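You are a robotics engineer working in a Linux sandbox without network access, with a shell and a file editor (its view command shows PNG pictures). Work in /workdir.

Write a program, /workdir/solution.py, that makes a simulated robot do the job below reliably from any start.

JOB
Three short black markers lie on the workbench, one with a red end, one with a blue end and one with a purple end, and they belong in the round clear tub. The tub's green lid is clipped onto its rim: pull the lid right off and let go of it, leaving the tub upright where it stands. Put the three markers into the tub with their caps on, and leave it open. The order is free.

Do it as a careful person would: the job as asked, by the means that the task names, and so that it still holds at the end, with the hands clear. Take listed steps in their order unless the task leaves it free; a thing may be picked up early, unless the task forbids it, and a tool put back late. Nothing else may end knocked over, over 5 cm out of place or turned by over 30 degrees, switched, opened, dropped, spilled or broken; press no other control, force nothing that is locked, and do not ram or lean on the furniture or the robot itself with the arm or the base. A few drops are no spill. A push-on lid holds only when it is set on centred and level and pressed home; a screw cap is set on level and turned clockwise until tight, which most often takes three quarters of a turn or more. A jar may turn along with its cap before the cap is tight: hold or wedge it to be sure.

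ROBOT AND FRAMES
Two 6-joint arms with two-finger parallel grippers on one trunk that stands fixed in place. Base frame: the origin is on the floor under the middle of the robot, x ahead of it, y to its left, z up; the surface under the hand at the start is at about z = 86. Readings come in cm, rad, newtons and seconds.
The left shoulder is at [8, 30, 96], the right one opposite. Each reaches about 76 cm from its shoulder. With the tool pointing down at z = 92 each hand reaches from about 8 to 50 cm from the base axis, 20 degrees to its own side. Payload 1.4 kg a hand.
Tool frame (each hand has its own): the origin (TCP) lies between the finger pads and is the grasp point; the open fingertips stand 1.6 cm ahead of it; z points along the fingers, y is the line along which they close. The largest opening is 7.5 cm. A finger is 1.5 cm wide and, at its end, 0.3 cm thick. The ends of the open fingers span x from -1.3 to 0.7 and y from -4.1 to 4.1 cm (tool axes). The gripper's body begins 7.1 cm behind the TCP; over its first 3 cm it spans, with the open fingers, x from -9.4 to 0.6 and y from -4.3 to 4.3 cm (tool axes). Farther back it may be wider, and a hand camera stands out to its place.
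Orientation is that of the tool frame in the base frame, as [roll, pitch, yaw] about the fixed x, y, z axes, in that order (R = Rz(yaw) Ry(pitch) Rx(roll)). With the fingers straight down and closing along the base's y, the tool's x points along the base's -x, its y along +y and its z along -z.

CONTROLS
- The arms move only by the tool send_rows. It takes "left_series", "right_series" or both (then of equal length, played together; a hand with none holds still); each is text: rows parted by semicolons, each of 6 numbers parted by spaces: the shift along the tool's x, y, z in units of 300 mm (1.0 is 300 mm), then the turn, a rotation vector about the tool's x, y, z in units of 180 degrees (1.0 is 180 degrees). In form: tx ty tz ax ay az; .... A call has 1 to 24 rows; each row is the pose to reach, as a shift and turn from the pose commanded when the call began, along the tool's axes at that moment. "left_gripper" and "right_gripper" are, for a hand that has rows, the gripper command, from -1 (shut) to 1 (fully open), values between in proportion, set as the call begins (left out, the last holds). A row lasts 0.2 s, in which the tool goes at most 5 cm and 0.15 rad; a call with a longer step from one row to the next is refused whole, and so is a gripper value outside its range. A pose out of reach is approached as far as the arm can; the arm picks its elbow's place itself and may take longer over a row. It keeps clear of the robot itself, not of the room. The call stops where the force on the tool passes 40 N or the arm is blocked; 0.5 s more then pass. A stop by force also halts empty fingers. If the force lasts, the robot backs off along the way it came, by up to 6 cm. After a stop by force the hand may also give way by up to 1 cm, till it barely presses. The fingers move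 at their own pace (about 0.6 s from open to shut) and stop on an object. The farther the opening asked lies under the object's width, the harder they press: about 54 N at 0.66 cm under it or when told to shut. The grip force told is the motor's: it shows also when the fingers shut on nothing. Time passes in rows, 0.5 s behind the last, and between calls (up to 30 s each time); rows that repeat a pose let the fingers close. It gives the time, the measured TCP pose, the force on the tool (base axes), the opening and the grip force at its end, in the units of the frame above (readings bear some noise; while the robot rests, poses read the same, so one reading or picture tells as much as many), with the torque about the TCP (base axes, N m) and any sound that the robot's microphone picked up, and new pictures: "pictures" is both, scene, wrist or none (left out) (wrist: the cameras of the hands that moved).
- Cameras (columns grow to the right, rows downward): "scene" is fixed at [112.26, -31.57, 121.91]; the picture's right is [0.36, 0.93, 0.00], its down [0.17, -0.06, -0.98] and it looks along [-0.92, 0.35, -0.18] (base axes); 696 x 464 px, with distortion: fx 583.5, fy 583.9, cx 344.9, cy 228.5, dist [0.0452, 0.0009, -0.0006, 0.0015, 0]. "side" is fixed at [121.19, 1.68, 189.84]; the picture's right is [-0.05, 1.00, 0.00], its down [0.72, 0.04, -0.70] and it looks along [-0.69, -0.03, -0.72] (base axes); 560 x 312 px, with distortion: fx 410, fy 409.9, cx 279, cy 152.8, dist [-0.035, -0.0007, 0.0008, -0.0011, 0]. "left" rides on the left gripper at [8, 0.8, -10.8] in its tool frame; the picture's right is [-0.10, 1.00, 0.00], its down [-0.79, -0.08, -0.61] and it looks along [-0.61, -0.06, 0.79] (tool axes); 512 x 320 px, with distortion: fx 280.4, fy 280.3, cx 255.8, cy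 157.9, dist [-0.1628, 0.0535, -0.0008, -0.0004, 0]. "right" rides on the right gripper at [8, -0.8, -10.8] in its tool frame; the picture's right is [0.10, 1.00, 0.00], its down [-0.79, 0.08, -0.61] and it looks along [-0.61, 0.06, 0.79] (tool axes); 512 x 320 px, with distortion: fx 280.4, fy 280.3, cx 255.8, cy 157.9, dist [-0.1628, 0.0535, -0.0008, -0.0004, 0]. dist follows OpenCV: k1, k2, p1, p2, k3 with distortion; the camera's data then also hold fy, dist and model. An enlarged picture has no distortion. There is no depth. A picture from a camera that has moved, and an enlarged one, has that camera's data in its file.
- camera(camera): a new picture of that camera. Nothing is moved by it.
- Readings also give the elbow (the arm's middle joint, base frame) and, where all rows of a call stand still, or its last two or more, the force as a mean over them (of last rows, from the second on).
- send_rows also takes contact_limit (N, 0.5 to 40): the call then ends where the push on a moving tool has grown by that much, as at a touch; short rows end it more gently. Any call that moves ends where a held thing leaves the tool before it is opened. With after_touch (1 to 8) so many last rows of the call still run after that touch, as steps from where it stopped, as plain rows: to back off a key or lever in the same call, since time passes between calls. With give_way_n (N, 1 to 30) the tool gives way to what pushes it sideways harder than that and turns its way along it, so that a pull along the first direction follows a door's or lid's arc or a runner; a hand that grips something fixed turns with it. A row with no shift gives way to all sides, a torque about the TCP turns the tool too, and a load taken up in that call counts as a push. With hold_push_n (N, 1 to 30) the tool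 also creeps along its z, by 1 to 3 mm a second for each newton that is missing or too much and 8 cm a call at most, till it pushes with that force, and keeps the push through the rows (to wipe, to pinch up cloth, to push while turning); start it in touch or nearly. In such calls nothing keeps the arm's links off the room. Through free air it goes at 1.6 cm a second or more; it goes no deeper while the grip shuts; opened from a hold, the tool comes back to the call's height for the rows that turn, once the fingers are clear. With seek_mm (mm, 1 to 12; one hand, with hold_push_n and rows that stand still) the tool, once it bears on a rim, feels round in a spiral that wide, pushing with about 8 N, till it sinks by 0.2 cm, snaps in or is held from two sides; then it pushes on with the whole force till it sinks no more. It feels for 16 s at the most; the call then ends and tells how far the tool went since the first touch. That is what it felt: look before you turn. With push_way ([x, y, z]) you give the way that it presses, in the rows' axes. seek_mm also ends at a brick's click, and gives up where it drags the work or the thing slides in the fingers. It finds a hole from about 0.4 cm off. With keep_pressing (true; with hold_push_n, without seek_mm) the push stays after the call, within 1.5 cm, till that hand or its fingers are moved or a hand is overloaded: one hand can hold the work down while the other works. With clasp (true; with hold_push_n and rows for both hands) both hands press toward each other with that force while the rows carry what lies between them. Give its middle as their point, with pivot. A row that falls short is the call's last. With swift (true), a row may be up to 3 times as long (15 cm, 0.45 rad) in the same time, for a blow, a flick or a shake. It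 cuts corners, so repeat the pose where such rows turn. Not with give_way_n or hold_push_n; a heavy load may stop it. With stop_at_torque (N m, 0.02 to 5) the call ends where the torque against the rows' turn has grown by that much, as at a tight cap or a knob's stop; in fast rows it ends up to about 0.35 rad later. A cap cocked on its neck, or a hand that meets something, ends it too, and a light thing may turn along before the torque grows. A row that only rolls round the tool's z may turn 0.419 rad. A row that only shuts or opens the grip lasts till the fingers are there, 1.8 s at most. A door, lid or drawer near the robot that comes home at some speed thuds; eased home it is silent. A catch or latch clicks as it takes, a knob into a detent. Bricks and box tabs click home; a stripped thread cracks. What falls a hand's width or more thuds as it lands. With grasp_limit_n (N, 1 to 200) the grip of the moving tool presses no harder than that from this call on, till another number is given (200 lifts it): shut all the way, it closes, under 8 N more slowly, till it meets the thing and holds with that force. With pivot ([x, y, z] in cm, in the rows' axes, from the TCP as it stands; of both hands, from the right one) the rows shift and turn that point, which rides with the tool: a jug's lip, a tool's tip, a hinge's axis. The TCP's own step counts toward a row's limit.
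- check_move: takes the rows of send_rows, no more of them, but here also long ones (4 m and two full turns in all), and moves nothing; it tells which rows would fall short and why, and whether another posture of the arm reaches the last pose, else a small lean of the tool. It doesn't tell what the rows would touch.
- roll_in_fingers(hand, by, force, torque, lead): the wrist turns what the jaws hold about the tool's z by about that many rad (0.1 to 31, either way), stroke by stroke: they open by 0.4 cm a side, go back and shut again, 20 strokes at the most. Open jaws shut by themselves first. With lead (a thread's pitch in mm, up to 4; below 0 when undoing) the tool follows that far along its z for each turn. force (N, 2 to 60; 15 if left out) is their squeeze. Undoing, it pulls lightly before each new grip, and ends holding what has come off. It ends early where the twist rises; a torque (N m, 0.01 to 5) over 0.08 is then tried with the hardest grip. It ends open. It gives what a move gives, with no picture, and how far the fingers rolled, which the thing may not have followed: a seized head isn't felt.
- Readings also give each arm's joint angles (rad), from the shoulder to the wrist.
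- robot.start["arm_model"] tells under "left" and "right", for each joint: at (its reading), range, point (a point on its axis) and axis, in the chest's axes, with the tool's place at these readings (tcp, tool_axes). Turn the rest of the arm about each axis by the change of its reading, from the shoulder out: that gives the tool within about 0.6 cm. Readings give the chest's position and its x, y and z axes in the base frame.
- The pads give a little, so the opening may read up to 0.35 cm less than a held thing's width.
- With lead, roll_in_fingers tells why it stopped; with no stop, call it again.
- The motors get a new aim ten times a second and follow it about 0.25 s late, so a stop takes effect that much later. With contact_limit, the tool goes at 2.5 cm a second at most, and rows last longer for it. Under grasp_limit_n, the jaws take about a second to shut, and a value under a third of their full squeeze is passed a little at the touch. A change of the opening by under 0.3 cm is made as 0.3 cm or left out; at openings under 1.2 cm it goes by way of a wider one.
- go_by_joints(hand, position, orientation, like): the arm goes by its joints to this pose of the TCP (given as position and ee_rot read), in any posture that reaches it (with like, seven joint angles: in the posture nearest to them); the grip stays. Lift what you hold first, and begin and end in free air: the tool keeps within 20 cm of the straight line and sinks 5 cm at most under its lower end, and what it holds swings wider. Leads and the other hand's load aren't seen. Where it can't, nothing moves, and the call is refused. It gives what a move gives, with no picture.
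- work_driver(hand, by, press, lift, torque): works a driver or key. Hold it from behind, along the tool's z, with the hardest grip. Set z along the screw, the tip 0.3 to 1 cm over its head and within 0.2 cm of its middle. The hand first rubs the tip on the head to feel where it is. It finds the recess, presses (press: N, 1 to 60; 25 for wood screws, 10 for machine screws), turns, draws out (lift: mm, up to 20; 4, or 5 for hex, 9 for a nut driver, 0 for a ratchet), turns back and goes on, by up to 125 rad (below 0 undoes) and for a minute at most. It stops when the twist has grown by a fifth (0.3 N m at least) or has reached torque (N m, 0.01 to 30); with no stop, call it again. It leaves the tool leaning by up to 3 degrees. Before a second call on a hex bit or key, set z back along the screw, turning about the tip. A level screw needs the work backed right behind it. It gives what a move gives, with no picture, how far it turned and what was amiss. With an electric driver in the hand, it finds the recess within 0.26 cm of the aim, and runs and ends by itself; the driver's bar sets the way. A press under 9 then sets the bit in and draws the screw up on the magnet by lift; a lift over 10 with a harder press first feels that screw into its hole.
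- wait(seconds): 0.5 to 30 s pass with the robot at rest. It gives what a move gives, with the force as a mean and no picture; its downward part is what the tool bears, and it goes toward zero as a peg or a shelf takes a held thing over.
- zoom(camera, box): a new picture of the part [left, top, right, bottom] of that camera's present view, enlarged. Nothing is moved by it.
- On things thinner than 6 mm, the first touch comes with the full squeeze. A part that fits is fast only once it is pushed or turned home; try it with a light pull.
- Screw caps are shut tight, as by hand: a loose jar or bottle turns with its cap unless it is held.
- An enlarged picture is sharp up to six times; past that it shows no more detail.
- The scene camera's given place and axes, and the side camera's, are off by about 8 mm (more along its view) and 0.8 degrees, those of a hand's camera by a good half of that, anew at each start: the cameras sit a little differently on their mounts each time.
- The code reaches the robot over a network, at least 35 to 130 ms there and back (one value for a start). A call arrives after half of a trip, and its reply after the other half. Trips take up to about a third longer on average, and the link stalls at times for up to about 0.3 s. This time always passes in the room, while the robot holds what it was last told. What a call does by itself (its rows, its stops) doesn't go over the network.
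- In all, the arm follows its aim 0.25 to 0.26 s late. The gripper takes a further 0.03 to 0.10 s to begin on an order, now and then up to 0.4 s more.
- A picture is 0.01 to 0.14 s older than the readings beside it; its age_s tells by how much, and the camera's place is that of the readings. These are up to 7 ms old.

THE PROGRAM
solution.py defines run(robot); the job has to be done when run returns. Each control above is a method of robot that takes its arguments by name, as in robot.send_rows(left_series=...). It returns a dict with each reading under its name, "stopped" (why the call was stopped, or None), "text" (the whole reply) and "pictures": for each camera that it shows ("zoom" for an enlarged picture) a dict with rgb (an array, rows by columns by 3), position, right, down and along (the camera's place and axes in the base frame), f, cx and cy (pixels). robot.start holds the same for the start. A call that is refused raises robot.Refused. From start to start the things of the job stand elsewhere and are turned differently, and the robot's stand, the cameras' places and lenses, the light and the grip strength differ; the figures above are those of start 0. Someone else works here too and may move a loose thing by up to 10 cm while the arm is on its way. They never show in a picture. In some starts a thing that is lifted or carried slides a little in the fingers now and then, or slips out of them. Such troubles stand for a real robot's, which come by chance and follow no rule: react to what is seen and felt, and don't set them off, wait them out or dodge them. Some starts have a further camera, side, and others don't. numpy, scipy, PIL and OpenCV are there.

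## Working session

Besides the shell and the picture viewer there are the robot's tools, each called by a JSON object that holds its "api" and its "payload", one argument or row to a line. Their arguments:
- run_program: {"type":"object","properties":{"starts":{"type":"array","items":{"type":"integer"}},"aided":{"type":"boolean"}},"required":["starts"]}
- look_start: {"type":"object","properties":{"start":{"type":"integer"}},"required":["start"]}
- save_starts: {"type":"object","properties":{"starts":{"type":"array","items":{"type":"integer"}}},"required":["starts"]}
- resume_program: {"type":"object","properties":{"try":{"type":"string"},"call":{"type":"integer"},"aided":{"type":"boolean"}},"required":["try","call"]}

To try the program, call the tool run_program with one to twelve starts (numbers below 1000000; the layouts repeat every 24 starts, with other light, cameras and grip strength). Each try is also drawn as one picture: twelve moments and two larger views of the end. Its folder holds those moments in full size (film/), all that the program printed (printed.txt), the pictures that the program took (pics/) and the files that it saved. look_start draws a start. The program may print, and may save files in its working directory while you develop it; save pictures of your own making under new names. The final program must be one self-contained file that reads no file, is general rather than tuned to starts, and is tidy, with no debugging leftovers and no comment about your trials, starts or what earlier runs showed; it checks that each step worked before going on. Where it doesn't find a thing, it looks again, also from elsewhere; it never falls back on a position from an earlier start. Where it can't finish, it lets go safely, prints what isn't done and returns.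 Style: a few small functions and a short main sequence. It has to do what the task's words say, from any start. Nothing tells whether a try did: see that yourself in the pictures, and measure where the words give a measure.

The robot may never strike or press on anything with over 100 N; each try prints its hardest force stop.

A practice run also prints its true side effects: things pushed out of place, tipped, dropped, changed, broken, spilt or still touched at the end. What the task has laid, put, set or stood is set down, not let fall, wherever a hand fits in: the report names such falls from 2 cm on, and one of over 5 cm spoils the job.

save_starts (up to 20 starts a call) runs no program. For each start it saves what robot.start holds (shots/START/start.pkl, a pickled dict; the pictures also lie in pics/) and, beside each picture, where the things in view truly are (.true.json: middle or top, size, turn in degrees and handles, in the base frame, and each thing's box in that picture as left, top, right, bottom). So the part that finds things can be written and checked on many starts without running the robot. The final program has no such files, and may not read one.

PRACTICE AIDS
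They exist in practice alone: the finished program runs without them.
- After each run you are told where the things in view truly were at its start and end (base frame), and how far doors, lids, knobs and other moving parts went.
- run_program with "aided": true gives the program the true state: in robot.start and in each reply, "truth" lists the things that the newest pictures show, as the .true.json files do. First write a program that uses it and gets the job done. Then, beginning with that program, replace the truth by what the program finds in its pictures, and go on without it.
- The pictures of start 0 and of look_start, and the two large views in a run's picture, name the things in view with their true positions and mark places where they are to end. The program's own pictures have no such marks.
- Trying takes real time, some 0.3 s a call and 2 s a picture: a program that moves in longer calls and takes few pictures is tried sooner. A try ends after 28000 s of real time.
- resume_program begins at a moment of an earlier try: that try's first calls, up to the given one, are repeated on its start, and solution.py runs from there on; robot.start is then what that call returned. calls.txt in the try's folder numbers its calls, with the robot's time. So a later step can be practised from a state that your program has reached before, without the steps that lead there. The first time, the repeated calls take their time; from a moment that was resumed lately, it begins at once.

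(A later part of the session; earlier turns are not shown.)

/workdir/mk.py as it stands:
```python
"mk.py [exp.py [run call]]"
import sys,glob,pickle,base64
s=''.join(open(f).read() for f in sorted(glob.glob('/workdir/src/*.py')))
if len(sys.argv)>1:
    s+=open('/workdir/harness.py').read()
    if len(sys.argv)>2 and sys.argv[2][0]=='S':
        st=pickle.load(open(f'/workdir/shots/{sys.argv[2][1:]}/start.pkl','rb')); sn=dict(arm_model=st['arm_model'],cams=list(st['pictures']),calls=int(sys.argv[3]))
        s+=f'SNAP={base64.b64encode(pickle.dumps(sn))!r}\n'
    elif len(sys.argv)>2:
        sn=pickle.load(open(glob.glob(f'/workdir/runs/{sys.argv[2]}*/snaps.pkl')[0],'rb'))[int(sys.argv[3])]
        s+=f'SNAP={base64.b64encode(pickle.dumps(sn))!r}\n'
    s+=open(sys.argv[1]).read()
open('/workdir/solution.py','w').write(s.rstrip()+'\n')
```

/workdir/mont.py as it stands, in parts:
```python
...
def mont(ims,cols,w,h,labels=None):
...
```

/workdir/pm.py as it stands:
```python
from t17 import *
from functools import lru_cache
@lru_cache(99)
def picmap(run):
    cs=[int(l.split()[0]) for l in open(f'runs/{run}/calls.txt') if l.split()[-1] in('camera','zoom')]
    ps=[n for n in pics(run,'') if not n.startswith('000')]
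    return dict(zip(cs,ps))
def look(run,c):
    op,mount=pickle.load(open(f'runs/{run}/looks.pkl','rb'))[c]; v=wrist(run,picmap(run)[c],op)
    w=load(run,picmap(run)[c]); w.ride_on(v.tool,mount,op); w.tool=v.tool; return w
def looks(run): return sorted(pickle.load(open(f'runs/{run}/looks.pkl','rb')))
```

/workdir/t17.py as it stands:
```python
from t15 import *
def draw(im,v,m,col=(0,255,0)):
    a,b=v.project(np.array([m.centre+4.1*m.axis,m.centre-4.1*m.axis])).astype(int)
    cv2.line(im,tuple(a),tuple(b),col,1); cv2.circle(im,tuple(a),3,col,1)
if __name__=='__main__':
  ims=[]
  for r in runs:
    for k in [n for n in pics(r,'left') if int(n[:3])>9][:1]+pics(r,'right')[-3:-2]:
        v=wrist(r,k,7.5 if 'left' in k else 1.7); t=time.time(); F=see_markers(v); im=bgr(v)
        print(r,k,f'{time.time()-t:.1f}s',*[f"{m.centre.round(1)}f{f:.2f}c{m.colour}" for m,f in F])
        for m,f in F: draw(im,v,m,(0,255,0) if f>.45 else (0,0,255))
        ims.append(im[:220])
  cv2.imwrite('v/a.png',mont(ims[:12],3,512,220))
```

{"api": "run_program", "payload": {
  "starts": [71638],
  "aided": true
}}

```text
start 71638: the program ran to its end; ended at 353 s after 202 calls; force stops 0; side effects: none; picture: runs/056_start71638/film.png
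truly, at the start (base frame, cm): parts tub middle [54.6, -26.7, 91.5], turned -48.0 degrees; mini marker middle [47.3, 0.0, 86.9], turned -90.0 degrees; mini marker middle [53.3, 6.0, 86.9], turned -90.0 degrees; mini marker middle [47.3, 13.0, 86.9], turned -90.0 degrees; marker cap middle [44.3, 13.0, 86.9], turned -90.0 degrees; parts tub lid middle [54.6, -26.7, 96.7], turned -48.0 degrees; marker cap middle [50.3, 6.0, 86.9], turned -90.0 degrees; marker cap middle [44.3, 0.0, 86.9], turned -90.0 degrees; model kit runner middle [71.0, 21.0, 86.3], turned -84.0 degrees; model gear middle [72.5, 24.2, 86.3], turned -84.0 degrees; model wheel middle [69.7, 18.3, 86.3], turned -84.0 degrees; bent steel tab middle [72.2, 37.0, 88.7], turned to 40.0 degrees (shut -20.0, open 70.0); thick printed peg middle [65.5, -29.5, 87.5], turned -90.0 degrees; printed roller middle [72.8, 41.4, 89.5], turned -90.0 degrees; printed peg middle [67.0, -24.5, 87.5], turned -90.0 degrees; printed hook middle [68.1, -36.6, 86.4], turned -140.0 degrees
truly, at the end (base frame, cm): parts tub middle [56.2, -25.9, 91.5], turned -41.0 degrees; mini marker middle [56.2, -24.4, 87.2], turned 102.0 degrees; mini marker middle [56.3, -27.6, 88.3], turned -76.0 degrees; mini marker middle [56.7, -26.1, 87.3], turned 102.0 degrees; marker cap middle [53.5, -27.2, 89.2], turned -76.0 degrees; marker cap middle [53.3, -25.0, 87.2], turned 102.0 degrees; marker cap middle [53.8, -26.7, 87.2], turned 102.0 degrees; parts tub lid middle [54.1, -43.6, 86.5], turned -60.0 degrees; thick printed peg middle [65.5, -29.5, 87.5], turned -90.0 degrees; printed peg middle [67.0, -24.5, 87.5], turned -90.0 degrees; printed hook middle [68.1, -36.6, 86.4], turned -140.0 degrees; bent steel tab middle [72.2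, 37.0, 88.7], turned to 40.0 degrees (shut -20.0, open 70.0)
truly, parts that move: bent steel tab turns from -20 (shut) to 70 (open) degrees: 40 at the start, 40 to 40 on the way, 40 at the end; slotted bracket slides from -5 (shut) to 5 (open) mm: 0 at the start, 0 to 0 on the way, 0 at the end; bench scale tare button slides from 0 (shut) to 2 (open) mm: -0 at the start, -0 to -0 on the way, -0 at the end
201: done
```

```bash
cd /workdir && python mk.py && cmp solution.py cand_055.py && awk -F: '$1>84' runs/056_start71638/log.txt | grep -v "see_markers\|SNAP" | sed 's/|lid\[.*//' | cut -c1-170 | head -90
```

```text
85: m[-0.3 -0.2 -0.1]|r[31.3 -31.8 103.1] a[1 71 -0] f[3 -1 3] o3.0|tub[56.2 -25.8 91.5]t0
86: m[-0.2 0.1 0.1]|r[43.8 -27 106.8] a[4 67 -0] f[-4 -2 -4] o0.0|tub[56.2 -25.8 91.5]t0
87: see (array([55.3 -43.9 86.5]) array([-2 1]))
88: m[0.4 -0.2 -0.5]|r[42.5 -17.7 107.4] a[5 67 0] f[-4 -3 -4] o0.0|tub[56.2 -25.8 91.5]t0
89: see_tub (array([58.6 -26.1 95.3]) 'true' array([56.2 -25.8 97 ]) 0.48)
90: m[-0.4 -0.1 -0.2]|r[31.4 -5.9 107.2] a[16 65 0] f[2 0 1] o0.0|tub[56.2 -25.8 91.5]t0
91: choose_grasp (array([47.7 1 87.2]) ('right' -1 64 0 0))
92: m[0.2 -0.2 -0.1]|r[40.8 1 102.5] a[1 64 -0] f[-5 -5 -3] o0.0|tub[56.2 -25.8 91.5]t0
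93: m[-0 0.2 0.1]|r[41 0.6 96.5] a[2 64 0] f[3 5 2] o5.5|tub[56.2 -25.8 91.5]t0
95: m[0.1 0.1 0.2]|r[44.8 0.4 91.7] a[-0 65 -1] f[-5 -3 -1] o4.0|tub[56.2 -25.8 91.5]t0
100: m[-0.2 -0.1 -0.1]|r[46.8 0.5 90.4] a[2 64 0] f[3 3 1] o4.0|tub[56.2 -25.8 91.5]t0
101: m[0.2 0.2 0.2]|r[47 0.2 88.8] a[-0 64 -0] f[-4 -2 0] o4.0|tub[56.2 -25.8 91.5]t0
104: felt3 m[-0 -0.2 0 ]|r[47.6 0.7 88.3] a[1 64 0] f[6 7 4] o4.0|tub[56.2 -25.8 91.5]t0
105: pregrip 0 [47.6 0.7 88.3] [6 7 4] mk [47.3 0 86.9] tub [56.2 -25.8 91.5] 0
106: grip right 1.61 13.1
108: m[0.2 0 1 ]|r[47.4 0.2 101.4] a[-0 53 -1] f[-2 -3 -3] o1.6|tub[56.2 -25.8 91.5]t0
109: m[-0 -0.1 0.1]|r[44.5 -18.1 106.8] a[4 67 0] f[-6 -2 -6] o1.6|tub[56.2 -25.8 91.5]t0
110: see_held (array([0.9 0 0.7]) 66)
110: see_tub (array([58.5 -26.4 95.3]) 'true' array([56.2 -25.8 97 ]) 0.51)
111: m[-0.1 0.1 0.1]|r[56 -26.6 100.2] a[5 57 0] f[-5 0 -2] o1.6|tub[56.2 -25.8 91.5]t0
112: see_held (array([0.9 0 0.8]) 66)
112: see_tub (array([57.6 -26 95.5]) 'true' array([56.2 -25.8 97 ]) 0.34)
116: m[0 -0.1 0.3]|r[57.5 -25.9 99 ] a[4 57 -0] f[-2 0 -2] o1.6|tub[56.2 -25.8 91.5]t0
117: m[-0.1 -0 -0.2]|r[57.6 -26 95.7] a[4 57 0] f[10 1 2] o1.6|tub[56.2 -25.8 91.5]t0
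118: m[0.1 0.1 -0 ]|r[57.5 -26.1 92.9] a[4 57 -0] f[-1 1 -0] o1.6|tub[56.2 -25.8 91.5]t0
119: pregrip 2.7 [57.5 -26.1 92.9] [-1 1 -0] mk [57.1 -26.1 91.7] tub [56.2 -25.8 91.5] 0
120: grip right 2.71 0.0
121: m[0 -0.1 -1.3]|r[57.5 -25.9 103.4] a[4 56 0] f[-8 -2 -5] o2.7|tub[56.2 -25.8 91.5]t0
122: m[-0.2 -0 0.2]|r[44.6 -18.3 106.7] a[4 67 0] f[5 2 3] o0.1|tub[56.2 -25.8 91.5]t0
123: see_tub (array([58.5 -26.2 95.3]) 'true' array([56.2 -25.8 97 ]) 0.51)
124: m[-0.1 -0.2 -0.2]|r[31.1 -5.8 107.2] a[15 65 -0] f[2 1 1] o0.1|tub[56.2 -25.8 91.5]t0
125: choose_grasp (array([47.2 14 87.8]) ('right' -1 52 30 0))
126: m[-0.1 -0.1 -0.4]|r[40.1 8.9 102.8] a[31 52 -0] f[2 1 1] o0.1|tub[56.2 -25.8 91.5]t0
127: m[0.1 0.3 0.2]|r[40 8.5 95.2] a[31 52 -1] f[3 5 1] o5.5|tub[56.2 -25.8 91.5]t0
131: m[-0.1 0.2 -0.1]|r[44.6 11.1 91.8] a[30 52 -0] f[-5 -5 -1] o3.7|tub[56.2 -25.8 91.5]t0
136: m[0.1 -0 0 ]|r[46.2 12.3 90.4] a[31 52 -0] f[4 2 -0] o3.7|tub[56.2 -25.8 91.5]t0
137: m[0.1 0.1 -0.1]|r[47 12.7 89.3] a[31 52 -0] f[-5 -6 0] o3.7|tub[56.2 -25.8 91.5]t0
140: felt3 m[0.2 0.1 0.1]|r[47.3 12.9 88.6] a[32 52 0] f[-2 -1 6] o3.7|tub[56.2 -25.8 91.5]t0
141: pregrip 0 [47.3 12.9 88.6] [-2 -1 6] mk [47.4 12.3 86.8] tub [56.2 -25.8 91.5] 0
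142: grip right 1.61 13.0
144: m[-0 -0.1 1 ]|r[47.5 13.2 101.4] a[31 40 0] f[2 2 -1] o1.6|tub[56.2 -25.8 91.5]t0
146: m[-0.3 -0.1 0.4]|r[44.7 -18.1 106.5] a[5 67 -0] f[-0 1 -1] o1.6|tub[56.2 -25.8 91.5]t0
147: see_held (array([0.6 0 0.7]) 55)
147: see_tub (array([58.5 -26.2 95.3]) 'true' array([56.2 -25.8 97 ]) 0.52)
148: m[0.2 0 0.1]|r[55.4 -26.5 99.6] a[4 58 -0] f[-5 -0 -2] o1.6|tub[56.2 -25.8 91.5]t0
149: see_held (array([0.6 -0 0.7]) 55)
149: see_tub (array([57.3 -25.9 95.8]) 'true' array([56.2 -25.8 97 ]) 0.42)
153: m[0.1 -0.1 0 ]|r[56.9 -25.8 98.9] a[4 57 -0] f[5 1 2] o1.6|tub[56.2 -25.8 91.5]t0
154: m[0 -0 -0.2]|r[57 -25.9 95.7] a[4 57 -0] f[5 -1 1] o1.6|tub[56.2 -25.8 91.5]t0
155: m[-0.1 0.1 0 ]|r[57.1 -26 93.2] a[4 57 0] f[1 0 2] o1.6|tub[56.2 -25.8 91.5]t0
156: pregrip 2.7 [57.1 -26 93.2] [1 0 2] mk [57.2 -26 92 ] tub [56.2 -25.8 91.5] 0
157: grip right 2.69 0.1
158: m[-0 -0.2 -1.1]|r[57 -25.7 102.9] a[5 56 0] f[-12 -1 -6] o2.7|tub[56.2 -25.9 91.5]t0
159: m[0.3 0.1 -0 ]|r[44.1 -18.3 106.9] a[3 68 -0] f[-7 -3 -6] o0.0|tub[56.2 -25.9 91.5]t0
160: see_tub (array([58.6 -26.2 95.3]) 'true' array([56.2 -25.9 97 ]) 0.5)
161: m[-0.4 -0.1 -0.2]|r[31.4 -5.9 107.2] a[15 65 0] f[3 3 2] o0.0|tub[56.2 -25.9 91.5]t0
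162: choose_grasp (array([53.6 7.2 87.5]) ('right' -1 52 20 0))
163: m[-0.2 -0.1 0.1]|r[45.8 3.6 102.3] a[21 52 -0] f[-7 -7 -4] o0.0|tub[56.2 -25.9 91.5]t0
164: m[0.3 -0.1 0.1]|r[45.3 3.7 94.9] a[22 53 0] f[2 3 0] o5.5|tub[56.2 -25.9 91.5]t0
167: m[0 0.2 -0.1]|r[49.9 4.6 91.7] a[20 52 -0] f[-5 -5 -2] o4.0|tub[56.2 -25.9 91.5]t0
171: m[0 -0 0.1]|r[51.7 5.8 90.1] a[22 52 0] f[0 0 -2] o4.0|tub[56.2 -25.9 91.5]t0
172: m[-0.2 -0.1 -0.5]|r[52.8 6.2 89.5] a[21 51 0] f[-6 -4 -1] o4.0|tub[56.2 -25.9 91.5]t0
175: felt3 m[-0 -0.1 0.1]|r[53.1 6.4 88.4] a[22 51 0] f[3 4 5] o4.0|tub[56.2 -25.9 91.5]t0
176: pregrip 0 [53.1 6.4 88.4] [3 4 5] mk [53.3 6 86.9] tub [56.2 -25.9 91.5] 0
177: grip right 1.63 9.5
179: m[0.2 0 1.3]|r[53 6.4 101.1] a[22 40 0] f[11 9 4] o1.6|tub[56.2 -25.9 91.5]t0
180: m[-0.1 0 -0 ]|r[44.6 -18.2 106.9] a[4 67 0] f[-4 -0 -4] o1.6|tub[56.2 -25.9 91.5]t0
181: see_held (array([0.4 -0 0.8]) 54)
181: see_tub (array([58.4 -26.4 95.4]) 'true' array([56.2 -25.9 97 ]) 0.51)
183: m[-0.2 0.1 -0.1]|r[55.6 -26.6 99.9] a[4 56 0] f[-5 0 -2] o1.6|tub[56.2 -25.9 91.5]t0
184: see_held (array([0.5 -0 0.7]) 53)
184: see_tub (array([57.3 -25.9 95.8]) 'true' array([56.2 -25.9 97 ]) 0.39)
186: m[-0.1 -0 -0.1]|r[57.1 -25.9 99.1] a[4 57 -0] f[1 -0 2] o1.6|tub[56.2 -25.9 91.5]t0
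187: m[0.1 -0 0.2]|r[56.9 -25.9 95.2] a[4 57 0] f[5 0 0] o1.6|tub[56.2 -25.9 91.5]t0
188: m[0 0 -0.3]|r[57 -26 93.5] a[4 57 -0] f[-0 -1 2] o1.6|tub[56.2 -25.9 91.5]t0
189: pregrip 2.7 [57 -26 93.5] [-0 -1 2] mk [57 -26 92.4] tub [56.2 -25.9 91.5] 0
190: grip right 2.69 0.1
191: m[-0 -0.1 -1 ]|r[57 -25.9 102.8] a[4 56 0] f[-7 -1 -3] o2.7|tub[56.2 -25.9 91.5]t0
192: m[-0.1 -0.1 0 ]|r[44.4 -18.2 106.9] a[4 68 -0] f[3 0 -0] o0.0|tub[56.2 -25.9 91.5]t0
193: see_tub (array([58.1 -25.8 95.4]) 'true' array([56.2 -25.9 97 ]) 0.49)
194: m[-0.1 -0 -0.2]|r[31.1 -6 107.2] a[15 65 0] f[3 2 3] o0.0|tub[56.2 -25.9 91.5]t0
196: m[0.3 0.2 -0.7]|r[30.7 -32.2 103.7] a[-0 72 -0] f[0 1 2] o0.0|tub[56.2 -25.9 91.5]t0
197: m[-0.9 0.3 -0 ]|l[38.9 13.7 107 ] a[-10 66 -0] f[5 -1 3] o0.0|tub[56.2 -25.9 91.5]t0
199: m[0.1 -0.2 -0.4]|l[30.9 32.2 103.4] a[-1 72 -0] f[2 0 2] o0.0|tub[56.2 -25.9 91.5]t0
200: m[-0.4 0.1 0.2]|r[38.4 -14.1 106.8] a[11 67 0] f[-4 -4 -6] o0.0|tub[56.2 -25.9 91.5]t0
201: done
202: m[-0.1 0.2 -0.1]|r[31.1 -32.2 103.1] a[1 71 0] f[3 1 3] o0.0|tub[56.2 -25.9 91.5]t0
```

```bash
cd /workdir && cmp solution.py cand_055.py && echo "pure build in place" && cat > t58.py <<'EOF'
import sys
from pm import *
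ds=sorted(glob.glob(f'runs/{sys.argv[1]}_start*')); ims=[cv2.imread(sorted(glob.glob(d+'/film/*.png'))[-1]) for d in ds]
cv2.imwrite('v/a.png',mont(ims,4,440,293,[d.split('start')[-1] for d in ds]))
EOF
python t58.py 055; cat src/c_lid.py; grep -n "open(\|truth\|pickle\|import " solution.py
```

```text
pure build in place
# ---------------------------------------------------------------- seeing the lid

def greenness(view):
    r, g, b = cv2.GaussianBlur(view.rgb, (0, 0), 0.7).transpose(2, 0, 1)
    return np.where((b > 0.5 * g) & (b < 1.1 * g), (g - r) / (g + r + 30), np.float32(0))


def green_outlines(view):
    """Points round the largest green patches, by a strict and by laxer measures of green."""
    green = cv2.resize(greenness(view), None, fx=3, fy=3)
    for rank, level in itertools.product((0, 1), (0.15, 0.08, 0.04)):
        blobs = cv2.findContours(np.uint8(green > level), cv2.RETR_EXTERNAL, cv2.CHAIN_APPROX_NONE)[0]
        for blob in sorted(blobs, key=cv2.contourArea, reverse=True)[rank:rank + 1]:
            pixels = (blob[::max(1, len(blob) // 130), 0] - 1.0) / 3
            pixels = pixels[sample(view.clear, pixels) > 0.9]
            if cv2.contourArea(blob) > 1000 and len(pixels) > 40:
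                yield pixels


def lid_edges(centre, normal, eye):
    """The lid's hem, the near edge of its top and the edge that bounds it above, seen from the eye."""
    rot = tilt_to(normal)
    x, y, z = (eye - centre) @ rot
    middle, half = np.arctan2(y, x), np.arccos(min(0.999, LID_RADIUS / np.hypot(x, y)))
    hem = ring(LID_RADIUS, -LID_HEIGHT / 2, middle - half, middle + half)
    near, far = (ring(LID_RADIUS - 0.02, LID_HEIGHT / 2 - 0.02, middle + half, middle - half + more)
                 for more in (0, 2 * np.pi * (z > LID_HEIGHT / 2)))
    return centre + np.array([hem, near, far]) @ rot.T


def signed_distance(points, polygon):
    edge, to = np.roll(polygon, -1, 0) - polygon, points[:, None] - polygon
    along = np.clip((to * edge).sum(2) / ((edge ** 2).sum(1) + 1e-9), 0, 1)
    distance = np.linalg.norm(to - along[..., None] * edge, axis=2).min(1)
    crossed = (((to[..., 1] > 0) != (to[..., 1] > edge[:, 1]))
               & (to[..., 0] < to[..., 1] * edge[:, 0] / (edge[:, 1] + 1e-12)))
    return np.where(crossed.sum(1) % 2, -distance, distance)


def fit_lid(view, pixels, guess):
    """The lid's centre and normal from a green outline, and the share of it that fits.
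    Where glare whitens the lid's top, the green ends at the skirt."""
    rays = view.rays(pixels)
    facing = Rotation.align_vectors([UP], [rays.mean(0)])[0].as_matrix()

    def flat(directions):
        local = unit(directions) @ facing.T
        return view.f * local[:, :2] / np.maximum(local[:, 2:], 0.05)

    def misfit(x):
        hem, near, far = map(flat, lid_edges(x[:3], np.r_[x[3:], 1], view.eye) - view.eye)
        whole, skirt = (signed_distance(flat(rays), np.vstack([hem, top])) for top in (far, near))
        skirt = np.hypot(skirt, 0.6)
        return np.r_[np.where(np.abs(whole) < skirt, whole, skirt), 0.1 * (x[:3] - guess), 6 * x[3:]]

    fits = []
    for rise in (0, -1, 1):
        x = np.r_[guess + rise * UP, 0, 0]
        for scale in (30, 4, 1):
            fit = least_squares(misfit, x, loss="cauchy", f_scale=scale,
                                x_scale=[1, 1, 1, 0.1, 0.1], max_nfev=20)
            x = fit.x
        fits.append(fit)
    best = min(fits, key=lambda fit: fit.cost)
    return best.x[:3], unit(np.r_[best.x[3:], 1]), np.mean(np.abs(best.fun[:-5]) < 1.3)


def refine_lid(view, centre, normal):
    """Lay the lid's edges on the picture's; colour alone fades where the lid is seen aslant."""
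    hem, near, far = lid_edges(centre, normal, view.eye)
    curves = [hem, np.linspace(hem[-1], near[0], 24), near, np.linspace(near[-1], hem[0], 24)]
    if (view.eye - centre) @ normal > 2 * LID_HEIGHT:
        curves.append(far)
    points, inward = across(view, *(curve[2:-2] for curve in curves))
    shown = sample(view.clear, view.project(points)) > 0.9
    spokes, inward = points[shown] - centre, inward[shown]
    tones, green = np.sqrt(cv2.GaussianBlur(view.rgb, (0, 0), 0.6) + 5), greenness(view)

    def score(trials):
        tilts = np.c_[trials[:, 3:], np.zeros(len(trials))]
        pixels = view.project(trials[:, None, :3] + spokes + np.cross(tilts[:, None], spokes))
        step = np.linalg.norm(sample(tones, pixels + inward) - sample(tones, pixels - inward), axis=-1)
        inside, outside = (np.clip(sample(green, pixels + k * inward), 0, 0.25) for k in (2.5, -2.5))
        return (np.tanh(step / 3) * (0.3 + np.tanh(inside / 0.04)) + 2 * (inside - outside)).mean(1)

    best = climb(score, np.r_[centre, 0, 0], [0.4, 0.4, 0.15, 0.02, 0.02], rounds=12)
    return best[:3], turn(np.r_[best[3:], 0]) @ normal


def could_be_lid(view, centre, normal):
    """Whether a lid at this place would be over the bench, about level, and green on top or skirt."""
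    hem, near, far = lid_edges(centre, normal, view.eye)
    for low, high in ((hem[::-1], near), (near, far)):
        pixels = view.project(np.vstack(np.linspace(low, high, 7)[2:-2]))
        green = sample(greenness(view), pixels)[sample(view.clear, pixels) > 0.9]
        if len(green) > 30 and np.all(np.percentile(green, [15, 50]) > [0.03, 0.09]):
            return normal[2] > 0.9 and np.all(np.abs(centre - [50, -10, TABLE + 9]) < [30, 50, 13])
    return False


def see_lid(view, guess=None):
    """The centre and normal of the lid in this view, or None."""
    for pixels in green_outlines(view):
        rays = view.rays(pixels)
        span = np.arccos((rays @ rays.T).min())
        by_size = view.eye + unit(rays.mean(0)) * LID_RADIUS / np.sin(span / 2)
        for start in ([] if guess is None else [guess]) + [by_size]:
            centre, normal, share = fit_lid(view, pixels, start)
            if share > 0.6 and could_be_lid(view, centre, normal):
                return refine_lid(view, centre, normal)
    return None


5:import contextlib
6:import itertools
7:import re
8:from collections import namedtuple
9:from functools import cache, partial
11:import cv2
12:import numpy as np
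13:from scipy.optimize import least_squares
14:from scipy.spatial.transform import Rotation
```

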